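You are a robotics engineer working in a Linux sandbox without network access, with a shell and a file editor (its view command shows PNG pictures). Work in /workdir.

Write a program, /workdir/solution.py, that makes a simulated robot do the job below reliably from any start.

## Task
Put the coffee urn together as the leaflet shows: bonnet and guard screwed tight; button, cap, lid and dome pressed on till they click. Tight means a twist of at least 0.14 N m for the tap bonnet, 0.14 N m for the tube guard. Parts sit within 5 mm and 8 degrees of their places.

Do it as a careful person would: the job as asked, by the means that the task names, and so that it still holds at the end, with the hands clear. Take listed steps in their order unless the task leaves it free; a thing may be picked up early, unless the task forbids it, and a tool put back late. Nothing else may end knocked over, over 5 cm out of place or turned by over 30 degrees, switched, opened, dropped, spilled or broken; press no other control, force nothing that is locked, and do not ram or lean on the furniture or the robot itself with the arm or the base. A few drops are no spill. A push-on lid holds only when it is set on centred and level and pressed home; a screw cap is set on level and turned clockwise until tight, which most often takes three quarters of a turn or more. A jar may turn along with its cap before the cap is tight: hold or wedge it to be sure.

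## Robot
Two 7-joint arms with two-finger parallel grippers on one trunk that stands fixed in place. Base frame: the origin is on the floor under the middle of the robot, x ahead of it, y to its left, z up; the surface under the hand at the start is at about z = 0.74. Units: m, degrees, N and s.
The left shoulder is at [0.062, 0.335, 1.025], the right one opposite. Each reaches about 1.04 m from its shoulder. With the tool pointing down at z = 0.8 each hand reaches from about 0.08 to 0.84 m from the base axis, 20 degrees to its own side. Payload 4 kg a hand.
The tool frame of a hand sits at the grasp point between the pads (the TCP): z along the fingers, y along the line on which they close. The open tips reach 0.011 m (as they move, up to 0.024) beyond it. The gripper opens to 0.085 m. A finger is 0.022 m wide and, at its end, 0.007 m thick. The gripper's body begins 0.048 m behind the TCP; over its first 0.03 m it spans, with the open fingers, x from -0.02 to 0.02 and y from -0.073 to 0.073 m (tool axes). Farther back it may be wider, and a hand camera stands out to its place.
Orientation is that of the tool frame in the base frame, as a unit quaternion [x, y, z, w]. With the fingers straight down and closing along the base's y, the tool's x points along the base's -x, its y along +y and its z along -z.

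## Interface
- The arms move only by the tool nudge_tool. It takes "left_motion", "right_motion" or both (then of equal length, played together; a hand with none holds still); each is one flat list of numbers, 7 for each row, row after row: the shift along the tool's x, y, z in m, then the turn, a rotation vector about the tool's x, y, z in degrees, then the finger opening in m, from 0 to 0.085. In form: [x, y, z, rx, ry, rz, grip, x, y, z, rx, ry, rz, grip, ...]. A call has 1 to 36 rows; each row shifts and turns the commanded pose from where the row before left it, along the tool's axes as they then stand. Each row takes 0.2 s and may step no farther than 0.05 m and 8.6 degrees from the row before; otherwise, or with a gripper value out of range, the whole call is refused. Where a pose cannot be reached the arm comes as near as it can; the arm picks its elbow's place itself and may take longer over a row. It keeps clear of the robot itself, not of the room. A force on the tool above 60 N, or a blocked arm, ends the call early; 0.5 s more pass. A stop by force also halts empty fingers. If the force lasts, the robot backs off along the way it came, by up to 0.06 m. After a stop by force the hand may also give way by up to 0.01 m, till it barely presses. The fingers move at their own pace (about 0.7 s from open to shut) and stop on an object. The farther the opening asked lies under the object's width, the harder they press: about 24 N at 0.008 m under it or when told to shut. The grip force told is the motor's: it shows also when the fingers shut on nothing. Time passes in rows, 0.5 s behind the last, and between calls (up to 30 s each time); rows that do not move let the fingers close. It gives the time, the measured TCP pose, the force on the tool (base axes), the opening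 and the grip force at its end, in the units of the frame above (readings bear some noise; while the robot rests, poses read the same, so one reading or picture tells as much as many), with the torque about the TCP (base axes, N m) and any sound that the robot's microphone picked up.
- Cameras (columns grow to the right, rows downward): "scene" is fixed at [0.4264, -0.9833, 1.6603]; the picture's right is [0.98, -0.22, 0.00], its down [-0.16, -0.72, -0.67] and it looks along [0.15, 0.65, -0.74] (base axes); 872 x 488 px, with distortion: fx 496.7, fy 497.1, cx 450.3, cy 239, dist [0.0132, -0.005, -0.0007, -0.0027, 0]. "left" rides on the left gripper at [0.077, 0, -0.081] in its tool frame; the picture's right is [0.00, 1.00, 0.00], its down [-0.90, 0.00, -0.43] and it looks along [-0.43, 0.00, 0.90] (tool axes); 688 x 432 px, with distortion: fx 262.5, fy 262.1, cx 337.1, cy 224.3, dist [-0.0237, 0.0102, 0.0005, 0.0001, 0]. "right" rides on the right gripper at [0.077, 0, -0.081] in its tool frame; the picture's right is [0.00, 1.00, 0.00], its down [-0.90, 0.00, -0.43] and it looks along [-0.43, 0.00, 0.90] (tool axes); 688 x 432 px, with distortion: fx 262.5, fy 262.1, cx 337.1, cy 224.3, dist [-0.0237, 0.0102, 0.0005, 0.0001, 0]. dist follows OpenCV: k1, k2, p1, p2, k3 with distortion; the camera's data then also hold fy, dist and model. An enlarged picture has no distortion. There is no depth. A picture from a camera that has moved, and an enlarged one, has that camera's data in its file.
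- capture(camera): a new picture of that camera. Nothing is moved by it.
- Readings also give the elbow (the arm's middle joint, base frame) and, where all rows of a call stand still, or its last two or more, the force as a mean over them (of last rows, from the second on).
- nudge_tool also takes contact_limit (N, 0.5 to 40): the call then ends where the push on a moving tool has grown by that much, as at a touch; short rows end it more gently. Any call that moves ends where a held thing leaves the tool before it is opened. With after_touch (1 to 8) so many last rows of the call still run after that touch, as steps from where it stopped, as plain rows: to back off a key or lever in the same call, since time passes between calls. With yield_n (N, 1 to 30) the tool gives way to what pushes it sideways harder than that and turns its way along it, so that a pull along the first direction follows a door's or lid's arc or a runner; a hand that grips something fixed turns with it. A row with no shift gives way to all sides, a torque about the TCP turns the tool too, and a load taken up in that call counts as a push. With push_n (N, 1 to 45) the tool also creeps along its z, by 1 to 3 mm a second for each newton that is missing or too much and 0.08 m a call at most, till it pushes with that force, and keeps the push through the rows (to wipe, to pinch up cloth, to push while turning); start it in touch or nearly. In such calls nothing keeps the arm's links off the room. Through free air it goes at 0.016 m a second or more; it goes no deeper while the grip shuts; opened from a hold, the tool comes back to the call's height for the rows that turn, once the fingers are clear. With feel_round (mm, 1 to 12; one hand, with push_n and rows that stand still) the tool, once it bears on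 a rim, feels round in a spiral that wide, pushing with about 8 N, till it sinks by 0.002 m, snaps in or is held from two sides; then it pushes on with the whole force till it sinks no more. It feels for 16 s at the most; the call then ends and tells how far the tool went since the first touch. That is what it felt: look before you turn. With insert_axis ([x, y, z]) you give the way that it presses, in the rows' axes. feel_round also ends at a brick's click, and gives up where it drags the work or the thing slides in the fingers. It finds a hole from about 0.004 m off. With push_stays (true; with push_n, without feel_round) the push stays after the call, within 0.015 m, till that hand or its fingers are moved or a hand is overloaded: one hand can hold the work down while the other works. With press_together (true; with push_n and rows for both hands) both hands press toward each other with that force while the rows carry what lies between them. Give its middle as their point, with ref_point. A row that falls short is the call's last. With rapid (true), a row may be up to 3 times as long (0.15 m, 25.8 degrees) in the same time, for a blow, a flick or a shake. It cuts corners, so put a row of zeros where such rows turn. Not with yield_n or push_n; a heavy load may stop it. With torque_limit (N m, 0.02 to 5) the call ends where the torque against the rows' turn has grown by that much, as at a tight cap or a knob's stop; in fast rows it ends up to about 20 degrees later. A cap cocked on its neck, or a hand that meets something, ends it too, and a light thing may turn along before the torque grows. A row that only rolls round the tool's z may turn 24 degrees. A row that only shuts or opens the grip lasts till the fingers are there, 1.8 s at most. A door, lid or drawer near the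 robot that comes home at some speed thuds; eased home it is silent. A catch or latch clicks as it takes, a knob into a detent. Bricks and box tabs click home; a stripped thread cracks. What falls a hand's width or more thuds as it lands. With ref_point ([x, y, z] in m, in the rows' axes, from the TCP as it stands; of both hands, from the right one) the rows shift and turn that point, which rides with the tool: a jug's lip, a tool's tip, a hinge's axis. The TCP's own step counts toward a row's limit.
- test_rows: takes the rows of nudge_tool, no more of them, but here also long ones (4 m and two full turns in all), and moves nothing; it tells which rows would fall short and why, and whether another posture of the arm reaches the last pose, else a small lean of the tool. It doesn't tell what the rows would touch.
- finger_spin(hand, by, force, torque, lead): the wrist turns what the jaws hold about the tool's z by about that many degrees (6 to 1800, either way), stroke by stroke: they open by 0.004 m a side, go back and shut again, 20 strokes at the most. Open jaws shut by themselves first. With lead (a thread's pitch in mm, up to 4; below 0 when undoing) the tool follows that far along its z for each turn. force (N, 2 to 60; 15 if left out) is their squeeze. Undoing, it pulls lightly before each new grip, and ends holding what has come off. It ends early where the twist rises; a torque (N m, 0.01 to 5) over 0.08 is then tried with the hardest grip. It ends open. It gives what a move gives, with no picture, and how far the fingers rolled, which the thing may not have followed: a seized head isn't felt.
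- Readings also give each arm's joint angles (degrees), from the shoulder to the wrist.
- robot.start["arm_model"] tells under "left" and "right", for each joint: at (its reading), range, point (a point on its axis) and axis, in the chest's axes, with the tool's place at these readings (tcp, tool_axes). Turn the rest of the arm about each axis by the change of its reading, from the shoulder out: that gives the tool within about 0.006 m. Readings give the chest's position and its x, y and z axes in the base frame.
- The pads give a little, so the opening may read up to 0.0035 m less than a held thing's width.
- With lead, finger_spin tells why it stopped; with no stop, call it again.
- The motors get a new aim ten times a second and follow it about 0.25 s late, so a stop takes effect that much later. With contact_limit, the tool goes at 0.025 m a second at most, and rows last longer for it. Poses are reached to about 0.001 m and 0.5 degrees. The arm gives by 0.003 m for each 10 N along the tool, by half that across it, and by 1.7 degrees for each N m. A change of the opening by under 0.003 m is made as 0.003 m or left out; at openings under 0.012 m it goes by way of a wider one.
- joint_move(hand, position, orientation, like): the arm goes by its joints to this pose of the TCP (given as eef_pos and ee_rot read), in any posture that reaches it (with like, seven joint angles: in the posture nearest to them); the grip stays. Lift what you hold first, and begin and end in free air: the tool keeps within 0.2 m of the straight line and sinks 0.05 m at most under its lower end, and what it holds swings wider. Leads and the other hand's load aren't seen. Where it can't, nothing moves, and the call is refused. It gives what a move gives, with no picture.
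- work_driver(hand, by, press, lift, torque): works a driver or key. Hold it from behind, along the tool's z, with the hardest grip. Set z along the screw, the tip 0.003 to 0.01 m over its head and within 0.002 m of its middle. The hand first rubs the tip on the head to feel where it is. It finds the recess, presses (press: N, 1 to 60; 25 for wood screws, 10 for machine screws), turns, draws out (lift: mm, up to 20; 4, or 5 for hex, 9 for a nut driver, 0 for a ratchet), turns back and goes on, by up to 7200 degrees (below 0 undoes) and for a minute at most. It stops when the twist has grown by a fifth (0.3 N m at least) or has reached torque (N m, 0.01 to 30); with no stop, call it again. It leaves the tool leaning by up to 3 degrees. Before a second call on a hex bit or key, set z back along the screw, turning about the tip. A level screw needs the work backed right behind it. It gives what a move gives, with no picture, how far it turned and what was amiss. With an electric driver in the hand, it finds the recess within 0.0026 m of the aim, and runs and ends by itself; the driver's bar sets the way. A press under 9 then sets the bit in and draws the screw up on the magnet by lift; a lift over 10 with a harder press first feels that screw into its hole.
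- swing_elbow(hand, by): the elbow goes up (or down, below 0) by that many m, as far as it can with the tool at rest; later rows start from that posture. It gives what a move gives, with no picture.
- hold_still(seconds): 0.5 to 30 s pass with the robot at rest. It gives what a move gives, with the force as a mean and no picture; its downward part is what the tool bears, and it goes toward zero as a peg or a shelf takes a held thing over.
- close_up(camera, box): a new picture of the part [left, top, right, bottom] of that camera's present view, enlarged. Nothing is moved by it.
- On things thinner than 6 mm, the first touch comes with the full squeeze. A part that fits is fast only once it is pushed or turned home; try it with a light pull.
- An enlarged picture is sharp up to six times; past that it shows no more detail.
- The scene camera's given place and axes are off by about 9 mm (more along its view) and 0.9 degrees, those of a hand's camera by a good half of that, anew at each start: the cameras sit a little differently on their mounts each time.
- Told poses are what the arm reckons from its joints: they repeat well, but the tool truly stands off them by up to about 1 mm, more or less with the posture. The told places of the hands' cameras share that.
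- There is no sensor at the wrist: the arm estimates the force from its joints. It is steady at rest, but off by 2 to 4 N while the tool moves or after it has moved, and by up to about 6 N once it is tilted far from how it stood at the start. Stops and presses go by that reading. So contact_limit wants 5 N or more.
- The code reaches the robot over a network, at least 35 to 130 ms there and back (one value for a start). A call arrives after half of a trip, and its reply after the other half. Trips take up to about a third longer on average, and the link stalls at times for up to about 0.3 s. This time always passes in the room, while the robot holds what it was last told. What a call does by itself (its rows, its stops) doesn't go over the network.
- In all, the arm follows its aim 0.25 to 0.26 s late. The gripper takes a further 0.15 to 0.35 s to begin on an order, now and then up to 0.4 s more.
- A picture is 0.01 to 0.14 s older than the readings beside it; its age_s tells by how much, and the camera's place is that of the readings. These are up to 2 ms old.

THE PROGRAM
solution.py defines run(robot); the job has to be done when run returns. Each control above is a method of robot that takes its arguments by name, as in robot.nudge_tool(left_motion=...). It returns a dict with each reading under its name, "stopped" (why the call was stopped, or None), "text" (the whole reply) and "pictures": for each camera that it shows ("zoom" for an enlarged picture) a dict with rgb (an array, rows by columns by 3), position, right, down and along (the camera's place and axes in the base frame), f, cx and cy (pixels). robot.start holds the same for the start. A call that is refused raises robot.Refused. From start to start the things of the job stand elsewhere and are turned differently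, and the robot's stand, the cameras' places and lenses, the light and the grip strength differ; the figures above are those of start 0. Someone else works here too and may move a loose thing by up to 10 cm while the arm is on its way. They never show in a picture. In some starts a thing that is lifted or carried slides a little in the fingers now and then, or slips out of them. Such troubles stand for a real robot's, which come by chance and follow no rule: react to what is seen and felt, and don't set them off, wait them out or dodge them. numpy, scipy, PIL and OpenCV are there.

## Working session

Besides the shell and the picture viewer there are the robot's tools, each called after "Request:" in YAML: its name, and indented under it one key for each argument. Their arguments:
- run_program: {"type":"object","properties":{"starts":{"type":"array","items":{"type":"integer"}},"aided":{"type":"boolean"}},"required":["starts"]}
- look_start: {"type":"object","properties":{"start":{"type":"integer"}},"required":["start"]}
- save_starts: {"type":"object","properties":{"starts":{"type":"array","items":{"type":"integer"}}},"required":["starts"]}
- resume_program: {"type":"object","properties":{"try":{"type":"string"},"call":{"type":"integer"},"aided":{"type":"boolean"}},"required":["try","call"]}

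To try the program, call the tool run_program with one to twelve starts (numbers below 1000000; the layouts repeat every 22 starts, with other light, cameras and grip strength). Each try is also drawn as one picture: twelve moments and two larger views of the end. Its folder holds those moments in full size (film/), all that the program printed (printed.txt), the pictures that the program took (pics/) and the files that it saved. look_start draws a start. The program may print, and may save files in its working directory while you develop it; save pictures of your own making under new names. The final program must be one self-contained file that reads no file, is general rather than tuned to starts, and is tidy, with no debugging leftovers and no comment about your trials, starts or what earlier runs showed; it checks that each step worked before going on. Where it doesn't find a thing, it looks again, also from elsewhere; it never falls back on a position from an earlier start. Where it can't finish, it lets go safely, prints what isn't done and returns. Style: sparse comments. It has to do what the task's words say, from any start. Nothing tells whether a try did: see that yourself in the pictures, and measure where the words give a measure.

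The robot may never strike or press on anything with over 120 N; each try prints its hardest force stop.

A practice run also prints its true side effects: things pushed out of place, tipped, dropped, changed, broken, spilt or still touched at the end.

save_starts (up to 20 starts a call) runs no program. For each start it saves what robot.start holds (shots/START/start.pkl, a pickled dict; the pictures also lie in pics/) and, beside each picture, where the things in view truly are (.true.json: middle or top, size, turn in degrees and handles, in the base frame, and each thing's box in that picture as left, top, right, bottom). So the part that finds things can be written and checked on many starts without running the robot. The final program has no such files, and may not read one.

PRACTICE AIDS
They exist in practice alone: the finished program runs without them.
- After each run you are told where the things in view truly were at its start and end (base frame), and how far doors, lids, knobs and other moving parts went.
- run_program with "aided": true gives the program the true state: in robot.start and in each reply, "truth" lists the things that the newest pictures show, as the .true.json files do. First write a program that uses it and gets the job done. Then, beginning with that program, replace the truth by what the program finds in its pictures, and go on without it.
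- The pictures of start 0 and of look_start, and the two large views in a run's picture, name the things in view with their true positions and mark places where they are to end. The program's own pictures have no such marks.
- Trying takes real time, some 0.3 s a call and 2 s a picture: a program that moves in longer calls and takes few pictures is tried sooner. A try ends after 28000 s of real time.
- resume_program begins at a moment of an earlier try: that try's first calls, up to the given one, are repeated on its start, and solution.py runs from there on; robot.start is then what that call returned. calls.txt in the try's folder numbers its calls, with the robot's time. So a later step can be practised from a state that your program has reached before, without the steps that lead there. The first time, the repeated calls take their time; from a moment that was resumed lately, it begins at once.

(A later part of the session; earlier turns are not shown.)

View /workdir/runs/002_start0/pics/001_zoom.png

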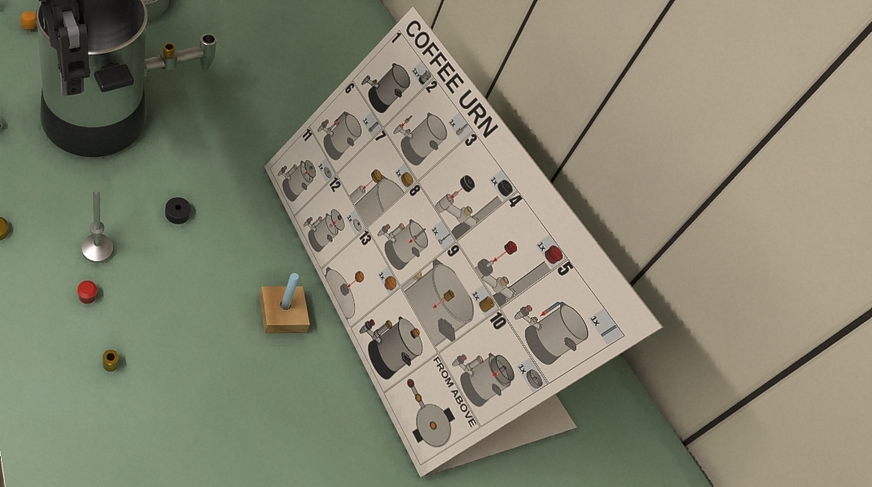

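View /workdir/runs/002_start0/pics/003_zoom.png

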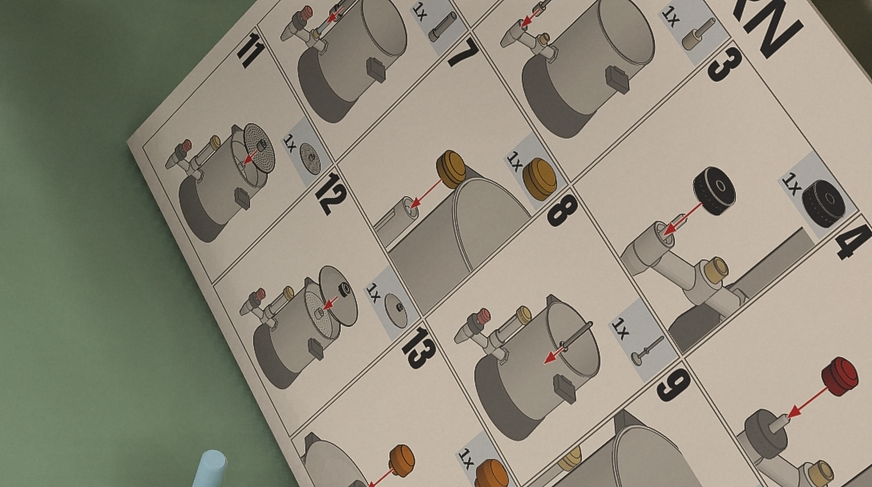

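View /workdir/runs/002_start0/pics/008_zoom.png

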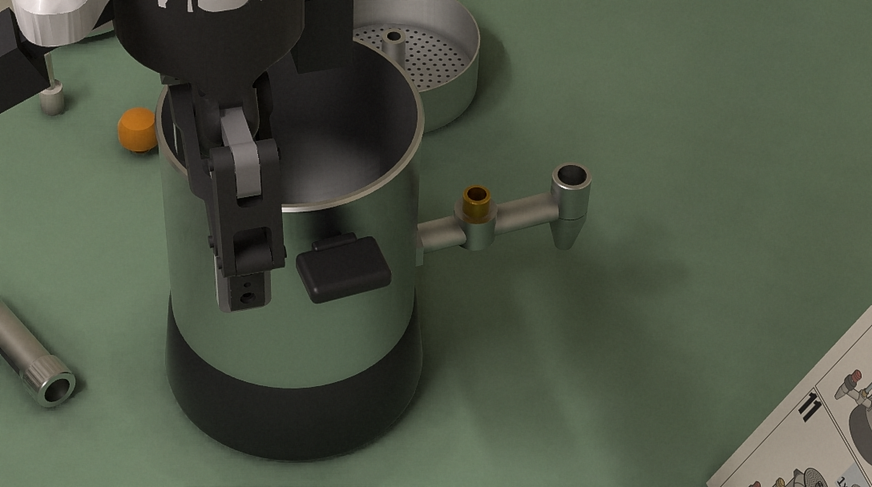

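```bash
cd /workdir; mkdir -p w; cat > w/leaf.py <<'E'
import numpy as np, cv2, json
d='runs/002_start0/pics/'
def cam(n):
    j=json.load(open(d+n+'.json')); R=np.array([j['right'],j['down'],j['along']]); K=np.array([[j['f'],0,j['cx']],[0,j['f'],j['cy']],[0,0,1]]); return K@R
P1=cam('001_zoom')
src=np.float32([[413,7],[662,327],[421,477],[265,168]])
W,H=2400,1750
H1=cv2.getPerspectiveTransform(src,np.float32([[0,0],[W,0],[W,H],[0,H]]))
out=cv2.warpPerspective(cv2.imread(d+'001_zoom.png'),H1,(W,H),flags=cv2.INTER_CUBIC)
for i in range(2,8):
    n='%03d_zoom'%i
    Hh=H1@P1@np.linalg.inv(cam(n))
    im=cv2.imread(d+n+'.png')
    w=cv2.warpPerspective(im,Hh,(W,H),flags=cv2.INTER_CUBIC)
    m=cv2.warpPerspective(np.ones(im.shape[:2],np.float32),Hh,(W,H))>0.999
    m=cv2.erode(m.astype(np.uint8),np.ones((9,9)))>0
    out[m]=w[m]
cv2.imwrite('w/leaf.png',cv2.convertScaleAbs(out,alpha=1.3))
E
python3 w/leaf.py
cat > w/mont.py <<'E'
import cv2,numpy as np
for k in range(0,20,4):
    ims=[cv2.imread(f'shots/{i}/pics/000_scene.png') for i in range(k,k+4)]
    cv2.imwrite(f'w/sc{k}.png',np.vstack([np.hstack(ims[:2]),np.hstack(ims[2:])]))
E
python3 w/mont.py
python3 - <<'E'
import json,glob
for i in range(20):
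    t={}
    for f in glob.glob(f'/workdir/shots/{i}/pics/*.true.json'):
        for th in json.load(open(f))['things']: t[th['name']]=th
    print(i)
    for n,th in t.items(): print('   ',n,th['centre'],th['size'],th['yaw'],th['tilt'],th['foot_top_z'])
E
```

```text
0
    urn body [0.642, -0.22, 0.842] [0.204, 0.26, 0.205] 96.0 0 [0.74, 0.945]
    tap plunger [0.48, 0.033, 0.765] [0.016, 0.016, 0.05] -32.0 0 [0.74, 0.79]
    sight tube [0.741, -0.58, 0.787] [0.01, 0.01, 0.085] -103.0 0 [0.745, 0.83]
    pump stem [0.544, -0.442, 0.804] [0.04, 0.04, 0.128] 113.0 0 [0.74, 0.868]
    spacer sleeve [0.525, -0.592, 0.75] [0.018, 0.017, 0.02] 69.0 0 [0.74, 0.76]
    coffee basket [0.711, 0.007, 0.76] [0.117, 0.116, 0.04] -75.0 0 [0.74, 0.78]
    spreader plate [0.751, 0.188, 0.749] [0.119, 0.116, 0.019] 33.0 0 [0.74, 0.759]
    tap bonnet [0.659, -0.413, 0.747] [0.033, 0.033, 0.015] -20.0 0 [0.74, 0.755]
    tap button [0.518, -0.501, 0.749] [0.024, 0.024, 0.019] 1.0 0 [0.74, 0.759]
    tube guard [0.429, -0.183, 0.752] [0.026, 0.026, 0.088] 114.0 92 [0.738, 0.767]
    guard cap [0.425, -0.385, 0.747] [0.03, 0.03, 0.015] 116.0 0 [0.74, 0.755]
    urn lid [0.51, 0.166, 0.76] [0.146, 0.146, 0.04] 10.0 0 [0.74, 0.78]
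    lid dome [0.531, -0.017, 0.754] [0.028, 0.028, 0.028] 85.0 0 [0.74, 0.768]
    tube holder [0.741, -0.58, 0.751] [0.05, 0.05, 0.022] -103.0 0 [0.74, 0.762]
1
    urn body [0.686, -0.174, 0.842] [0.204, 0.26, 0.205] -83.0 0 [0.74, 0.945]
    tap plunger [0.754, -0.346, 0.765] [0.016, 0.016, 0.05] 158.0 0 [0.74, 0.79]
    sight tube [0.604, -0.343, 0.787] [0.01, 0.01, 0.085] -104.0 0 [0.745, 0.83]
    pump stem [0.501, -0.365, 0.804] [0.04, 0.04, 0.128] 14.0 0 [0.74, 0.868]
    spacer sleeve [0.707, -0.366, 0.75] [0.018, 0.017, 0.02] 68.0 0 [0.74, 0.76]
    coffee basket [0.674, 0.106, 0.76] [0.117, 0.116, 0.04] -102.0 0 [0.74, 0.78]
    spreader plate [0.923, 0.215, 0.749] [0.119, 0.116, 0.019] 113.0 0 [0.74, 0.759]
    tap bonnet [0.624, -0.457, 0.747] [0.033, 0.033, 0.015] 44.0 0 [0.74, 0.755]
    tap button [0.476, -0.187, 0.749] [0.024, 0.024, 0.019] -148.0 0 [0.74, 0.759]
    tube guard [0.522, 0.04, 0.752] [0.026, 0.026, 0.088] 176.0 92 [0.738, 0.767]
    guard cap [0.683, -0.432, 0.747] [0.03, 0.03, 0.015] 123.0 0 [0.74, 0.755]
    urn lid [0.613, 0.353, 0.76] [0.146, 0.146, 0.04] -44.0 0 [0.74, 0.78]
    lid dome [0.653, -0.017, 0.754] [0.028, 0.028, 0.028] 62.0 0 [0.74, 0.768]
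    tube holder [0.604, -0.343, 0.751] [0.05, 0.05, 0.022] -104.0 0 [0.74, 0.762]
2
    urn body [0.595, -0.092, 0.842] [0.204, 0.26, 0.205] -81.0 0 [0.74, 0.945]
    tap plunger [0.506, -0.265, 0.765] [0.016, 0.016, 0.05] -104.0 0 [0.74, 0.79]
    sight tube [0.602, -0.303, 0.787] [0.01, 0.01, 0.085] -81.0 0 [0.745, 0.83]
    pump stem [0.449, -0.517, 0.804] [0.04, 0.04, 0.128] 118.0 0 [0.74, 0.868]
    spacer sleeve [0.388, -0.155, 0.75] [0.018, 0.017, 0.02] -118.0 0 [0.74, 0.76]
    coffee basket [0.649, 0.12, 0.76] [0.117, 0.116, 0.04] 5.0 0 [0.74, 0.78]
    spreader plate [0.675, 0.386, 0.749] [0.119, 0.116, 0.019] -153.0 0 [0.74, 0.759]
    tap bonnet [0.576, -0.375, 0.747] [0.033, 0.033, 0.015] -142.0 0 [0.74, 0.755]
    tap button [0.402, -0.306, 0.749] [0.024, 0.024, 0.019] 23.0 0 [0.74, 0.759]
    tube guard [0.541, 0.111, 0.752] [0.026, 0.026, 0.088] 88.0 92 [0.738, 0.767]
    guard cap [0.596, -0.436, 0.747] [0.03, 0.03, 0.015] 119.0 0 [0.74, 0.755]
    urn lid [0.472, 0.396, 0.76] [0.146, 0.146, 0.04] -68.0 0 [0.74, 0.78]
    lid dome [0.381, 0.036, 0.754] [0.028, 0.028, 0.028] -62.0 0 [0.74, 0.768]
    tube holder [0.602, -0.303, 0.751] [0.05, 0.05, 0.022] -81.0 0 [0.74, 0.762]
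3
    urn body [0.532, -0.239, 0.842] [0.204, 0.26, 0.205] -85.0 0 [0.74, 0.945]
    tap plunger [0.659, -0.461, 0.765] [0.016, 0.016, 0.05] 127.0 0 [0.74, 0.79]
    sight tube [0.539, -0.494, 0.787] [0.01, 0.01, 0.085] -60.0 0 [0.745, 0.83]
    pump stem [0.679, -0.396, 0.804] [0.04, 0.04, 0.128] 102.0 0 [0.74, 0.868]
    spacer sleeve [0.477, -0.499, 0.75] [0.018, 0.017, 0.02] 100.0 0 [0.74, 0.76]
    coffee basket [0.656, -0.034, 0.76] [0.117, 0.116, 0.04] 91.0 0 [0.74, 0.78]
    spreader plate [0.77, 0.191, 0.749] [0.119, 0.116, 0.019] 168.0 0 [0.74, 0.759]
    tap bonnet [0.403, -0.579, 0.747] [0.033, 0.033, 0.015] 156.0 0 [0.74, 0.755]
    tap button [0.545, -0.574, 0.749] [0.024, 0.024, 0.019] -117.0 0 [0.74, 0.759]
    tube guard [0.402, -0.441, 0.752] [0.026, 0.026, 0.088] -111.0 92 [0.738, 0.767]
    guard cap [0.465, -0.612, 0.747] [0.03, 0.03, 0.015] 54.0 0 [0.74, 0.755]
    urn lid [0.452, 0.139, 0.76] [0.146, 0.146, 0.04] -125.0 0 [0.74, 0.78]
    lid dome [0.431, -0.051, 0.754] [0.028, 0.028, 0.028] -57.0 0 [0.74, 0.768]
    tube holder [0.539, -0.494, 0.751] [0.05, 0.05, 0.022] -60.0 0 [0.74, 0.762]
4
    urn body [0.58, -0.05, 0.842] [0.204, 0.26, 0.205] -90.0 0 [0.74, 0.945]
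    tap plunger [0.389, 0.062, 0.765] [0.016, 0.016, 0.05] -100.0 0 [0.74, 0.79]
    sight tube [0.668, -0.364, 0.787] [0.01, 0.01, 0.085] -68.0 0 [0.745, 0.83]
    pump stem [0.565, -0.242, 0.804] [0.04, 0.04, 0.128] 37.0 0 [0.74, 0.868]
    spacer sleeve [0.461, -0.388, 0.75] [0.018, 0.017, 0.02] 93.0 0 [0.74, 0.76]
    coffee basket [0.738, 0.172, 0.76] [0.117, 0.116, 0.04] 107.0 0 [0.74, 0.78]
    spreader plate [0.63, 0.359, 0.749] [0.119, 0.116, 0.019] 82.0 0 [0.74, 0.759]
    tap bonnet [0.672, -0.258, 0.747] [0.033, 0.033, 0.015] -95.0 0 [0.74, 0.755]
    tap button [0.455, -0.207, 0.749] [0.024, 0.024, 0.019] 115.0 0 [0.74, 0.759]
    tube guard [0.54, -0.488, 0.752] [0.026, 0.026, 0.088] -64.0 92 [0.738, 0.767]
    guard cap [0.542, -0.355, 0.747] [0.03, 0.03, 0.015] -140.0 0 [0.74, 0.755]
    urn lid [0.472, 0.292, 0.76] [0.146, 0.146, 0.04] 177.0 0 [0.74, 0.78]
    lid dome [0.387, -0.094, 0.754] [0.028, 0.028, 0.028] -17.0 0 [0.74, 0.768]
    tube holder [0.668, -0.364, 0.751] [0.05, 0.05, 0.022] -68.0 0 [0.74, 0.762]
5
    urn body [0.62, -0.09, 0.842] [0.204, 0.26, 0.205] 94.0 0 [0.74, 0.945]
    tap plunger [0.542, -0.329, 0.765] [0.016, 0.016, 0.05] 26.0 0 [0.74, 0.79]
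    sight tube [0.542, -0.409, 0.787] [0.01, 0.01, 0.085] -93.0 0 [0.745, 0.83]
    pump stem [0.406, -0.103, 0.804] [0.04, 0.04, 0.128] -109.0 0 [0.74, 0.868]
    spacer sleeve [0.684, -0.4, 0.75] [0.018, 0.017, 0.02] 133.0 0 [0.74, 0.76]
    coffee basket [0.63, 0.135, 0.76] [0.117, 0.116, 0.04] -122.0 0 [0.74, 0.78]
    spreader plate [0.666, 0.332, 0.749] [0.119, 0.116, 0.019] 14.0 0 [0.74, 0.759]
    tap bonnet [0.475, -0.258, 0.747] [0.033, 0.033, 0.015] 10.0 0 [0.74, 0.755]
    tap button [0.681, -0.477, 0.749] [0.024, 0.024, 0.019] 141.0 0 [0.74, 0.759]
    tube guard [0.646, -0.344, 0.752] [0.026, 0.026, 0.088] -95.0 92 [0.738, 0.767]
    guard cap [0.416, -0.196, 0.747] [0.03, 0.03, 0.015] -68.0 0 [0.74, 0.755]
    urn lid [0.414, 0.317, 0.76] [0.146, 0.146, 0.04] 141.0 0 [0.74, 0.78]
    lid dome [0.435, 0.057, 0.754] [0.028, 0.028, 0.028] -10.0 0 [0.74, 0.768]
    tube holder [0.542, -0.409, 0.751] [0.05, 0.05, 0.022] -93.0 0 [0.74, 0.762]
6
    urn body [0.62, -0.262, 0.842] [0.204, 0.26, 0.205] -96.0 0 [0.74, 0.945]
    tap plunger [0.493, -0.434, 0.765] [0.016, 0.016, 0.05] -37.0 0 [0.74, 0.79]
    sight tube [0.683, -0.552, 0.787] [0.01, 0.01, 0.085] -106.0 0 [0.745, 0.83]
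    pump stem [0.441, -0.387, 0.804] [0.04, 0.04, 0.128] 98.0 0 [0.74, 0.868]
    spacer sleeve [0.412, -0.288, 0.75] [0.018, 0.017, 0.02] 168.0 0 [0.74, 0.76]
    coffee basket [0.612, -0.031, 0.76] [0.117, 0.116, 0.04] -78.0 0 [0.74, 0.78]
    spreader plate [0.635, 0.173, 0.749] [0.119, 0.116, 0.019] -52.0 0 [0.74, 0.759]
    tap bonnet [0.644, -0.624, 0.747] [0.033, 0.033, 0.015] -172.0 0 [0.74, 0.755]
    tap button [0.728, -0.481, 0.749] [0.024, 0.024, 0.019] -160.0 0 [0.74, 0.759]
    tube guard [0.49, -0.677, 0.752] [0.026, 0.026, 0.088] 124.0 92 [0.738, 0.767]
    guard cap [0.567, -0.527, 0.747] [0.03, 0.03, 0.015] -72.0 0 [0.74, 0.755]
    urn lid [0.455, 0.187, 0.76] [0.146, 0.146, 0.04] 86.0 0 [0.74, 0.78]
    lid dome [0.377, -0.069, 0.754] [0.028, 0.028, 0.028] -177.0 0 [0.74, 0.768]
7
    urn body [0.691, -0.149, 0.842] [0.204, 0.26, 0.205] -93.0 0 [0.74, 0.945]
    tap plunger [0.578, -0.415, 0.765] [0.016, 0.016, 0.05] 136.0 0 [0.74, 0.79]
    sight tube [0.605, -0.497, 0.787] [0.01, 0.01, 0.085] -55.0 0 [0.745, 0.83]
    pump stem [0.504, -0.196, 0.804] [0.04, 0.04, 0.128] -146.0 0 [0.74, 0.868]
    spacer sleeve [0.687, -0.341, 0.75] [0.018, 0.017, 0.02] 5.0 0 [0.74, 0.76]
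    coffee basket [0.748, 0.088, 0.76] [0.117, 0.116, 0.04] -114.0 0 [0.74, 0.78]
    spreader plate [0.742, 0.275, 0.749] [0.119, 0.116, 0.019] 47.0 0 [0.74, 0.759]
    tap bonnet [0.493, -0.377, 0.747] [0.033, 0.033, 0.015] -151.0 0 [0.74, 0.755]
    tap button [0.444, -0.216, 0.749] [0.024, 0.024, 0.019] 87.0 0 [0.74, 0.759]
    tube guard [0.451, -0.503, 0.752] [0.026, 0.026, 0.088] 20.0 92 [0.738, 0.767]
    guard cap [0.696, -0.437, 0.747] [0.03, 0.03, 0.015] -154.0 0 [0.74, 0.755]
    urn lid [0.495, 0.234, 0.76] [0.146, 0.146, 0.04] -85.0 0 [0.74, 0.78]
    lid dome [0.623, 0.013, 0.754] [0.028, 0.028, 0.028] 101.0 0 [0.74, 0.768]
    tube holder [0.605, -0.497, 0.751] [0.05, 0.05, 0.022] -55.0 0 [0.74, 0.762]
8
    urn body [0.623, -0.081, 0.842] [0.204, 0.26, 0.205] -98.0 0 [0.74, 0.945]
    tap plunger [0.494, 0.109, 0.765] [0.016, 0.016, 0.05] 49.0 0 [0.74, 0.79]
    sight tube [0.607, -0.352, 0.787] [0.01, 0.01, 0.085] -92.0 0 [0.745, 0.83]
    pump stem [0.782, -0.393, 0.804] [0.04, 0.04, 0.128] 174.0 0 [0.74, 0.868]
    spacer sleeve [0.588, -0.449, 0.75] [0.018, 0.017, 0.02] -82.0 0 [0.74, 0.76]
    coffee basket [0.715, 0.138, 0.76] [0.117, 0.116, 0.04] 104.0 0 [0.74, 0.78]
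    spreader plate [0.801, 0.346, 0.749] [0.119, 0.116, 0.019] -133.0 0 [0.74, 0.759]
    tap bonnet [0.547, -0.303, 0.747] [0.033, 0.033, 0.015] -88.0 0 [0.74, 0.755]
    tap button [0.695, -0.49, 0.749] [0.024, 0.024, 0.019] 148.0 0 [0.74, 0.759]
    tube guard [0.712, -0.313, 0.752] [0.026, 0.026, 0.088] 27.0 92 [0.738, 0.767]
    guard cap [0.435, -0.12, 0.747] [0.03, 0.03, 0.015] -23.0 0 [0.74, 0.755]
    urn lid [0.474, 0.323, 0.76] [0.146, 0.146, 0.04] 130.0 0 [0.74, 0.78]
    lid dome [0.426, 0.064, 0.754] [0.028, 0.028, 0.028] -39.0 0 [0.74, 0.768]
    tube holder [0.607, -0.352, 0.751] [0.05, 0.05, 0.022] -92.0 0 [0.74, 0.762]
9
    urn body [0.577, -0.069, 0.842] [0.204, 0.26, 0.205] -91.0 0 [0.74, 0.945]
    tap plunger [0.562, -0.28, 0.765] [0.016, 0.016, 0.05] 13.0 0 [0.74, 0.79]
    sight tube [0.712, -0.381, 0.787] [0.01, 0.01, 0.085] -99.0 0 [0.745, 0.83]
    pump stem [0.541, -0.232, 0.804] [0.04, 0.04, 0.128] 98.0 0 [0.74, 0.868]
    spacer sleeve [0.554, -0.362, 0.75] [0.018, 0.017, 0.02] -168.0 0 [0.74, 0.76]
    coffee basket [0.718, 0.155, 0.76] [0.117, 0.116, 0.04] 89.0 0 [0.74, 0.78]
    spreader plate [0.654, 0.317, 0.749] [0.119, 0.116, 0.019] 38.0 0 [0.74, 0.759]
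    tap bonnet [0.426, -0.297, 0.747] [0.033, 0.033, 0.015] -70.0 0 [0.74, 0.755]
    tap button [0.443, -0.35, 0.749] [0.024, 0.024, 0.019] 10.0 0 [0.74, 0.759]
    tube guard [0.492, -0.477, 0.752] [0.026, 0.026, 0.088] -56.0 92 [0.738, 0.767]
    guard cap [0.628, -0.326, 0.747] [0.03, 0.03, 0.015] 20.0 0 [0.74, 0.755]
    urn lid [0.428, 0.271, 0.76] [0.146, 0.146, 0.04] 52.0 0 [0.74, 0.78]
    lid dome [0.398, 0.072, 0.754] [0.028, 0.028, 0.028] -94.0 0 [0.74, 0.768]
    tube holder [0.712, -0.381, 0.751] [0.05, 0.05, 0.022] -99.0 0 [0.74, 0.762]
10
    urn body [0.638, -0.055, 0.842] [0.204, 0.26, 0.205] 92.0 0 [0.74, 0.945]
    tap plunger [0.475, -0.458, 0.765] [0.016, 0.016, 0.05] -60.0 0 [0.74, 0.79]
    sight tube [0.616, -0.309, 0.787] [0.01, 0.01, 0.085] -123.0 0 [0.745, 0.83]
    pump stem [0.567, -0.212, 0.804] [0.04, 0.04, 0.128] -30.0 0 [0.74, 0.868]
    spacer sleeve [0.693, -0.238, 0.75] [0.018, 0.017, 0.02] 69.0 0 [0.74, 0.76]
    coffee basket [0.856, 0.152, 0.76] [0.117, 0.116, 0.04] -6.0 0 [0.74, 0.78]
    spreader plate [0.779, 0.396, 0.749] [0.119, 0.116, 0.019] -36.0 0 [0.74, 0.759]
    tap bonnet [0.445, -0.36, 0.747] [0.033, 0.033, 0.015] 153.0 0 [0.74, 0.755]
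    tap button [0.792, -0.482, 0.749] [0.024, 0.024, 0.019] -81.0 0 [0.74, 0.759]
    tube guard [0.656, -0.417, 0.752] [0.026, 0.026, 0.088] 86.0 92 [0.738, 0.767]
    guard cap [0.588, -0.535, 0.747] [0.03, 0.03, 0.015] -85.0 0 [0.74, 0.755]
    urn lid [0.508, 0.226, 0.76] [0.146, 0.146, 0.04] 46.0 0 [0.74, 0.78]
    lid dome [0.416, -0.007, 0.754] [0.028, 0.028, 0.028] 56.0 0 [0.74, 0.768]
    tube holder [0.616, -0.309, 0.751] [0.05, 0.05, 0.022] -123.0 0 [0.74, 0.762]
11
    urn body [0.63, -0.2, 0.842] [0.204, 0.26, 0.205] -90.0 0 [0.74, 0.945]
    tap plunger [0.453, -0.048, 0.765] [0.016, 0.016, 0.05] -1.0 0 [0.74, 0.79]
    sight tube [0.673, -0.476, 0.787] [0.01, 0.01, 0.085] -104.0 0 [0.745, 0.83]
    pump stem [0.516, -0.402, 0.804] [0.04, 0.04, 0.128] -66.0 0 [0.74, 0.868]
    spacer sleeve [0.411, -0.519, 0.75] [0.018, 0.017, 0.02] -166.0 0 [0.74, 0.76]
    coffee basket [0.78, -0.01, 0.76] [0.117, 0.116, 0.04] -106.0 0 [0.74, 0.78]
    spreader plate [0.754, 0.174, 0.749] [0.119, 0.116, 0.019] -143.0 0 [0.74, 0.759]
    tap bonnet [0.6, -0.523, 0.747] [0.033, 0.033, 0.015] 112.0 0 [0.74, 0.755]
    tap button [0.524, -0.559, 0.749] [0.024, 0.024, 0.019] -53.0 0 [0.74, 0.759]
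    tube guard [0.597, -0.368, 0.752] [0.026, 0.026, 0.088] 112.0 92 [0.738, 0.767]
    guard cap [0.538, -0.671, 0.747] [0.03, 0.03, 0.015] 144.0 0 [0.74, 0.755]
    urn lid [0.555, 0.185, 0.76] [0.146, 0.146, 0.04] -79.0 0 [0.74, 0.78]
    lid dome [0.452, -0.332, 0.754] [0.028, 0.028, 0.028] 56.0 0 [0.74, 0.768]
    tube holder [0.673, -0.476, 0.751] [0.05, 0.05, 0.022] -104.0 0 [0.74, 0.762]
12
    urn body [0.657, -0.13, 0.842] [0.204, 0.26, 0.205] -86.0 0 [0.74, 0.945]
    tap plunger [0.532, -0.468, 0.765] [0.016, 0.016, 0.05] -112.0 0 [0.74, 0.79]
    sight tube [0.689, -0.427, 0.787] [0.01, 0.01, 0.085] -94.0 0 [0.745, 0.83]
    pump stem [0.709, -0.311, 0.804] [0.04, 0.04, 0.128] 4.0 0 [0.74, 0.868]
    spacer sleeve [0.437, -0.364, 0.75] [0.018, 0.017, 0.02] -106.0 0 [0.74, 0.76]
    coffee basket [0.717, 0.135, 0.76] [0.117, 0.116, 0.04] -22.0 0 [0.74, 0.78]
    spreader plate [0.824, 0.312, 0.749] [0.119, 0.116, 0.019] -120.0 0 [0.74, 0.759]
    tap bonnet [0.528, 0.038, 0.747] [0.033, 0.033, 0.015] 177.0 0 [0.74, 0.755]
    tap button [0.463, -0.538, 0.749] [0.024, 0.024, 0.019] 6.0 0 [0.74, 0.759]
    tube guard [0.536, -0.34, 0.752] [0.026, 0.026, 0.088] 134.0 92 [0.738, 0.767]
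    guard cap [0.598, -0.49, 0.747] [0.03, 0.03, 0.015] -19.0 0 [0.74, 0.755]
    urn lid [0.519, 0.294, 0.76] [0.146, 0.146, 0.04] -143.0 0 [0.74, 0.78]
    lid dome [0.461, -0.112, 0.754] [0.028, 0.028, 0.028] -127.0 0 [0.74, 0.768]
    tube holder [0.689, -0.427, 0.751] [0.05, 0.05, 0.022] -94.0 0 [0.74, 0.762]
13
    urn body [0.667, -0.174, 0.842] [0.204, 0.26, 0.205] -170.0 0 [0.74, 0.945]
    tap plunger [0.403, -0.562, 0.765] [0.016, 0.016, 0.05] -106.0 0 [0.74, 0.79]
    sight tube [0.605, -0.477, 0.787] [0.01, 0.01, 0.085] -65.0 0 [0.745, 0.83]
    pump stem [0.698, -0.409, 0.804] [0.04, 0.04, 0.128] 19.0 0 [0.74, 0.868]
    spacer sleeve [0.423, -0.234, 0.75] [0.018, 0.017, 0.02] -29.0 0 [0.74, 0.76]
    coffee basket [0.746, 0.085, 0.76] [0.117, 0.116, 0.04] -83.0 0 [0.74, 0.78]
    spreader plate [0.724, 0.296, 0.749] [0.119, 0.116, 0.019] 112.0 0 [0.74, 0.759]
    tap bonnet [0.577, -0.357, 0.747] [0.033, 0.033, 0.015] -17.0 0 [0.74, 0.755]
    tap button [0.692, -0.476, 0.749] [0.024, 0.024, 0.019] -159.0 0 [0.74, 0.759]
    tube guard [0.486, -0.4, 0.752] [0.026, 0.026, 0.088] 18.0 92 [0.738, 0.767]
    guard cap [0.47, -0.271, 0.747] [0.03, 0.03, 0.015] 90.0 0 [0.74, 0.755]
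    urn lid [0.484, 0.149, 0.76] [0.146, 0.146, 0.04] -126.0 0 [0.74, 0.78]
    lid dome [0.42, -0.028, 0.754] [0.028, 0.028, 0.028] -164.0 0 [0.74, 0.768]
    tube holder [0.605, -0.477, 0.751] [0.05, 0.05, 0.022] -65.0 0 [0.74, 0.762]
14
    urn body [0.589, -0.233, 0.842] [0.204, 0.26, 0.205] 178.0 0 [0.74, 0.945]
    tap plunger [0.602, -0.416, 0.765] [0.016, 0.016, 0.05] -31.0 0 [0.74, 0.79]
    sight tube [0.51, -0.411, 0.787] [0.01, 0.01, 0.085] -78.0 0 [0.745, 0.83]
    pump stem [0.37, -0.376, 0.804] [0.04, 0.04, 0.128] -133.0 0 [0.74, 0.868]
    spacer sleeve [0.618, -0.53, 0.75] [0.018, 0.017, 0.02] -44.0 0 [0.74, 0.76]
    coffee basket [0.795, -0.042, 0.76] [0.117, 0.116, 0.04] 98.0 0 [0.74, 0.78]
    spreader plate [0.831, 0.195, 0.749] [0.119, 0.116, 0.019] -57.0 0 [0.74, 0.759]
    tap bonnet [0.677, -0.408, 0.747] [0.033, 0.033, 0.015] -74.0 0 [0.74, 0.755]
    tap button [0.383, -0.232, 0.749] [0.024, 0.024, 0.019] -16.0 0 [0.74, 0.759]
    tube guard [0.596, -0.604, 0.752] [0.026, 0.026, 0.088] 91.0 92 [0.738, 0.767]
    guard cap [0.507, -0.551, 0.747] [0.03, 0.03, 0.015] -113.0 0 [0.74, 0.755]
    urn lid [0.492, 0.179, 0.76] [0.146, 0.146, 0.04] -105.0 0 [0.74, 0.78]
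    lid dome [0.482, 0.015, 0.754] [0.028, 0.028, 0.028] 110.0 0 [0.74, 0.768]
    tube holder [0.51, -0.411, 0.751] [0.05, 0.05, 0.022] -78.0 0 [0.74, 0.762]
15
    urn body [0.646, -0.146, 0.842] [0.204, 0.26, 0.205] -91.0 0 [0.74, 0.945]
    tap plunger [0.437, -0.199, 0.765] [0.016, 0.016, 0.05] -66.0 0 [0.74, 0.79]
    sight tube [0.568, -0.392, 0.787] [0.01, 0.01, 0.085] -72.0 0 [0.745, 0.83]
    pump stem [0.587, -0.314, 0.804] [0.04, 0.04, 0.128] -164.0 0 [0.74, 0.868]
    spacer sleeve [0.48, -0.449, 0.75] [0.018, 0.017, 0.02] -36.0 0 [0.74, 0.76]
    coffee basket [0.528, 0.061, 0.76] [0.117, 0.116, 0.04] -123.0 0 [0.74, 0.78]
    spreader plate [0.726, 0.262, 0.749] [0.119, 0.116, 0.019] 100.0 0 [0.74, 0.759]
    tap bonnet [0.697, -0.555, 0.747] [0.033, 0.033, 0.015] -20.0 0 [0.74, 0.755]
    tap button [0.721, -0.373, 0.749] [0.024, 0.024, 0.019] 123.0 0 [0.74, 0.759]
    tube guard [0.437, -0.282, 0.752] [0.026, 0.026, 0.088] 115.0 92 [0.738, 0.767]
    guard cap [0.369, -0.15, 0.747] [0.03, 0.03, 0.015] 125.0 0 [0.74, 0.755]
    urn lid [0.486, 0.299, 0.76] [0.146, 0.146, 0.04] 103.0 0 [0.74, 0.78]
    lid dome [0.392, 0.001, 0.754] [0.028, 0.028, 0.028] -155.0 0 [0.74, 0.768]
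    tube holder [0.568, -0.392, 0.751] [0.05, 0.05, 0.022] -72.0 0 [0.74, 0.762]
16
    urn body [0.612, -0.005, 0.842] [0.204, 0.26, 0.205] -89.0 0 [0.74, 0.945]
    tap plunger [0.661, -0.313, 0.765] [0.016, 0.016, 0.05] 174.0 0 [0.74, 0.79]
    sight tube [0.6, -0.33, 0.787] [0.01, 0.01, 0.085] -69.0 0 [0.745, 0.83]
    pump stem [0.775, -0.167, 0.804] [0.04, 0.04, 0.128] 67.0 0 [0.74, 0.868]
    spacer sleeve [0.448, -0.306, 0.75] [0.018, 0.017, 0.02] 75.0 0 [0.74, 0.76]
    coffee basket [0.664, 0.204, 0.76] [0.117, 0.116, 0.04] -11.0 0 [0.74, 0.78]
    spreader plate [0.765, 0.405, 0.749] [0.119, 0.116, 0.019] -101.0 0 [0.74, 0.759]
    tap bonnet [0.528, -0.33, 0.747] [0.033, 0.033, 0.015] 10.0 0 [0.74, 0.755]
    tap button [0.694, -0.157, 0.749] [0.024, 0.024, 0.019] 67.0 0 [0.74, 0.759]
    tube guard [0.414, -0.181, 0.752] [0.026, 0.026, 0.088] 39.0 92 [0.738, 0.767]
    guard cap [0.758, -0.266, 0.747] [0.03, 0.03, 0.015] -118.0 0 [0.74, 0.755]
    urn lid [0.553, 0.406, 0.76] [0.146, 0.146, 0.04] 48.0 0 [0.74, 0.78]
    lid dome [0.544, 0.166, 0.754] [0.028, 0.028, 0.028] 128.0 0 [0.74, 0.768]
    tube holder [0.6, -0.33, 0.751] [0.05, 0.05, 0.022] -69.0 0 [0.74, 0.762]
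17
    urn body [0.737, -0.173, 0.842] [0.204, 0.26, 0.205] 84.0 0 [0.74, 0.945]
    tap plunger [0.579, -0.635, 0.765] [0.016, 0.016, 0.05] 145.0 0 [0.74, 0.79]
    sight tube [0.566, -0.436, 0.787] [0.01, 0.01, 0.085] -106.0 0 [0.745, 0.83]
    pump stem [0.695, -0.349, 0.804] [0.04, 0.04, 0.128] 84.0 0 [0.74, 0.868]
    spacer sleeve [0.537, -0.269, 0.75] [0.018, 0.017, 0.02] 138.0 0 [0.74, 0.76]
    coffee basket [0.493, -0.033, 0.76] [0.117, 0.116, 0.04] 0.0 0 [0.74, 0.78]
    spreader plate [0.737, 0.109, 0.749] [0.119, 0.116, 0.019] 101.0 0 [0.74, 0.759]
    tap bonnet [0.497, -0.331, 0.747] [0.033, 0.033, 0.015] -57.0 0 [0.74, 0.755]
    tap button [0.73, -0.53, 0.749] [0.024, 0.024, 0.019] -113.0 0 [0.74, 0.759]
    tube guard [0.56, -0.54, 0.752] [0.026, 0.026, 0.088] -122.0 92 [0.738, 0.767]
    guard cap [0.49, -0.483, 0.747] [0.03, 0.03, 0.015] -113.0 0 [0.74, 0.755]
    urn lid [0.503, 0.195, 0.76] [0.146, 0.146, 0.04] -26.0 0 [0.74, 0.78]
    lid dome [0.541, -0.203, 0.754] [0.028, 0.028, 0.028] 11.0 0 [0.74, 0.768]
    tube holder [0.566, -0.436, 0.751] [0.05, 0.05, 0.022] -106.0 0 [0.74, 0.762]
18
    urn body [0.63, -0.15, 0.842] [0.204, 0.26, 0.205] -90.0 0 [0.74, 0.945]
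    tap plunger [0.518, -0.45, 0.765] [0.016, 0.016, 0.05] -5.0 0 [0.74, 0.79]
    sight tube [0.716, -0.397, 0.787] [0.01, 0.01, 0.085] -117.0 0 [0.745, 0.83]
    pump stem [0.613, -0.369, 0.804] [0.04, 0.04, 0.128] -93.0 0 [0.74, 0.868]
    spacer sleeve [0.754, -0.322, 0.75] [0.018, 0.017, 0.02] 34.0 0 [0.74, 0.76]
    coffee basket [0.73, 0.061, 0.76] [0.117, 0.116, 0.04] -173.0 0 [0.74, 0.78]
    spreader plate [0.759, 0.246, 0.749] [0.119, 0.116, 0.019] -78.0 0 [0.74, 0.759]
    tap bonnet [0.597, -0.292, 0.747] [0.033, 0.033, 0.015] -49.0 0 [0.74, 0.755]
    tap button [0.567, -0.541, 0.749] [0.024, 0.024, 0.019] -140.0 0 [0.74, 0.759]
    tube guard [0.45, -0.514, 0.752] [0.026, 0.026, 0.088] 153.0 92 [0.738, 0.767]
    guard cap [0.709, -0.507, 0.747] [0.03, 0.03, 0.015] 149.0 0 [0.74, 0.755]
    urn lid [0.503, 0.104, 0.76] [0.146, 0.146, 0.04] -31.0 0 [0.74, 0.78]
    lid dome [0.437, -0.247, 0.754] [0.028, 0.028, 0.028] -5.0 0 [0.74, 0.768]
19
    urn body [0.613, -0.151, 0.842] [0.204, 0.26, 0.205] 84.0 0 [0.74, 0.945]
    tap plunger [0.833, -0.207, 0.765] [0.016, 0.016, 0.05] 72.0 0 [0.74, 0.79]
    sight tube [0.669, -0.523, 0.787] [0.01, 0.01, 0.085] -100.0 0 [0.745, 0.83]
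    pump stem [0.648, -0.612, 0.804] [0.04, 0.04, 0.128] 111.0 0 [0.74, 0.868]
    spacer sleeve [0.583, -0.342, 0.75] [0.018, 0.017, 0.02] -13.0 0 [0.74, 0.76]
    coffee basket [0.762, 0.061, 0.76] [0.117, 0.116, 0.04] -94.0 0 [0.74, 0.78]
    spreader plate [0.749, 0.264, 0.749] [0.119, 0.116, 0.019] -34.0 0 [0.74, 0.759]
    tap bonnet [0.665, -0.392, 0.747] [0.033, 0.033, 0.015] -90.0 0 [0.74, 0.755]
    tap button [0.508, -0.298, 0.749] [0.024, 0.024, 0.019] 134.0 0 [0.74, 0.759]
    tube guard [0.78, -0.436, 0.752] [0.026, 0.026, 0.088] 128.0 92 [0.738, 0.767]
    guard cap [0.5, -0.546, 0.747] [0.03, 0.03, 0.015] 124.0 0 [0.74, 0.755]
    urn lid [0.544, 0.159, 0.76] [0.146, 0.146, 0.04] -83.0 0 [0.74, 0.78]
    lid dome [0.521, -0.368, 0.754] [0.028, 0.028, 0.028] -113.0 0 [0.74, 0.768]
    tube holder [0.669, -0.523, 0.751] [0.05, 0.05, 0.022] -100.0 0 [0.74, 0.762]
```

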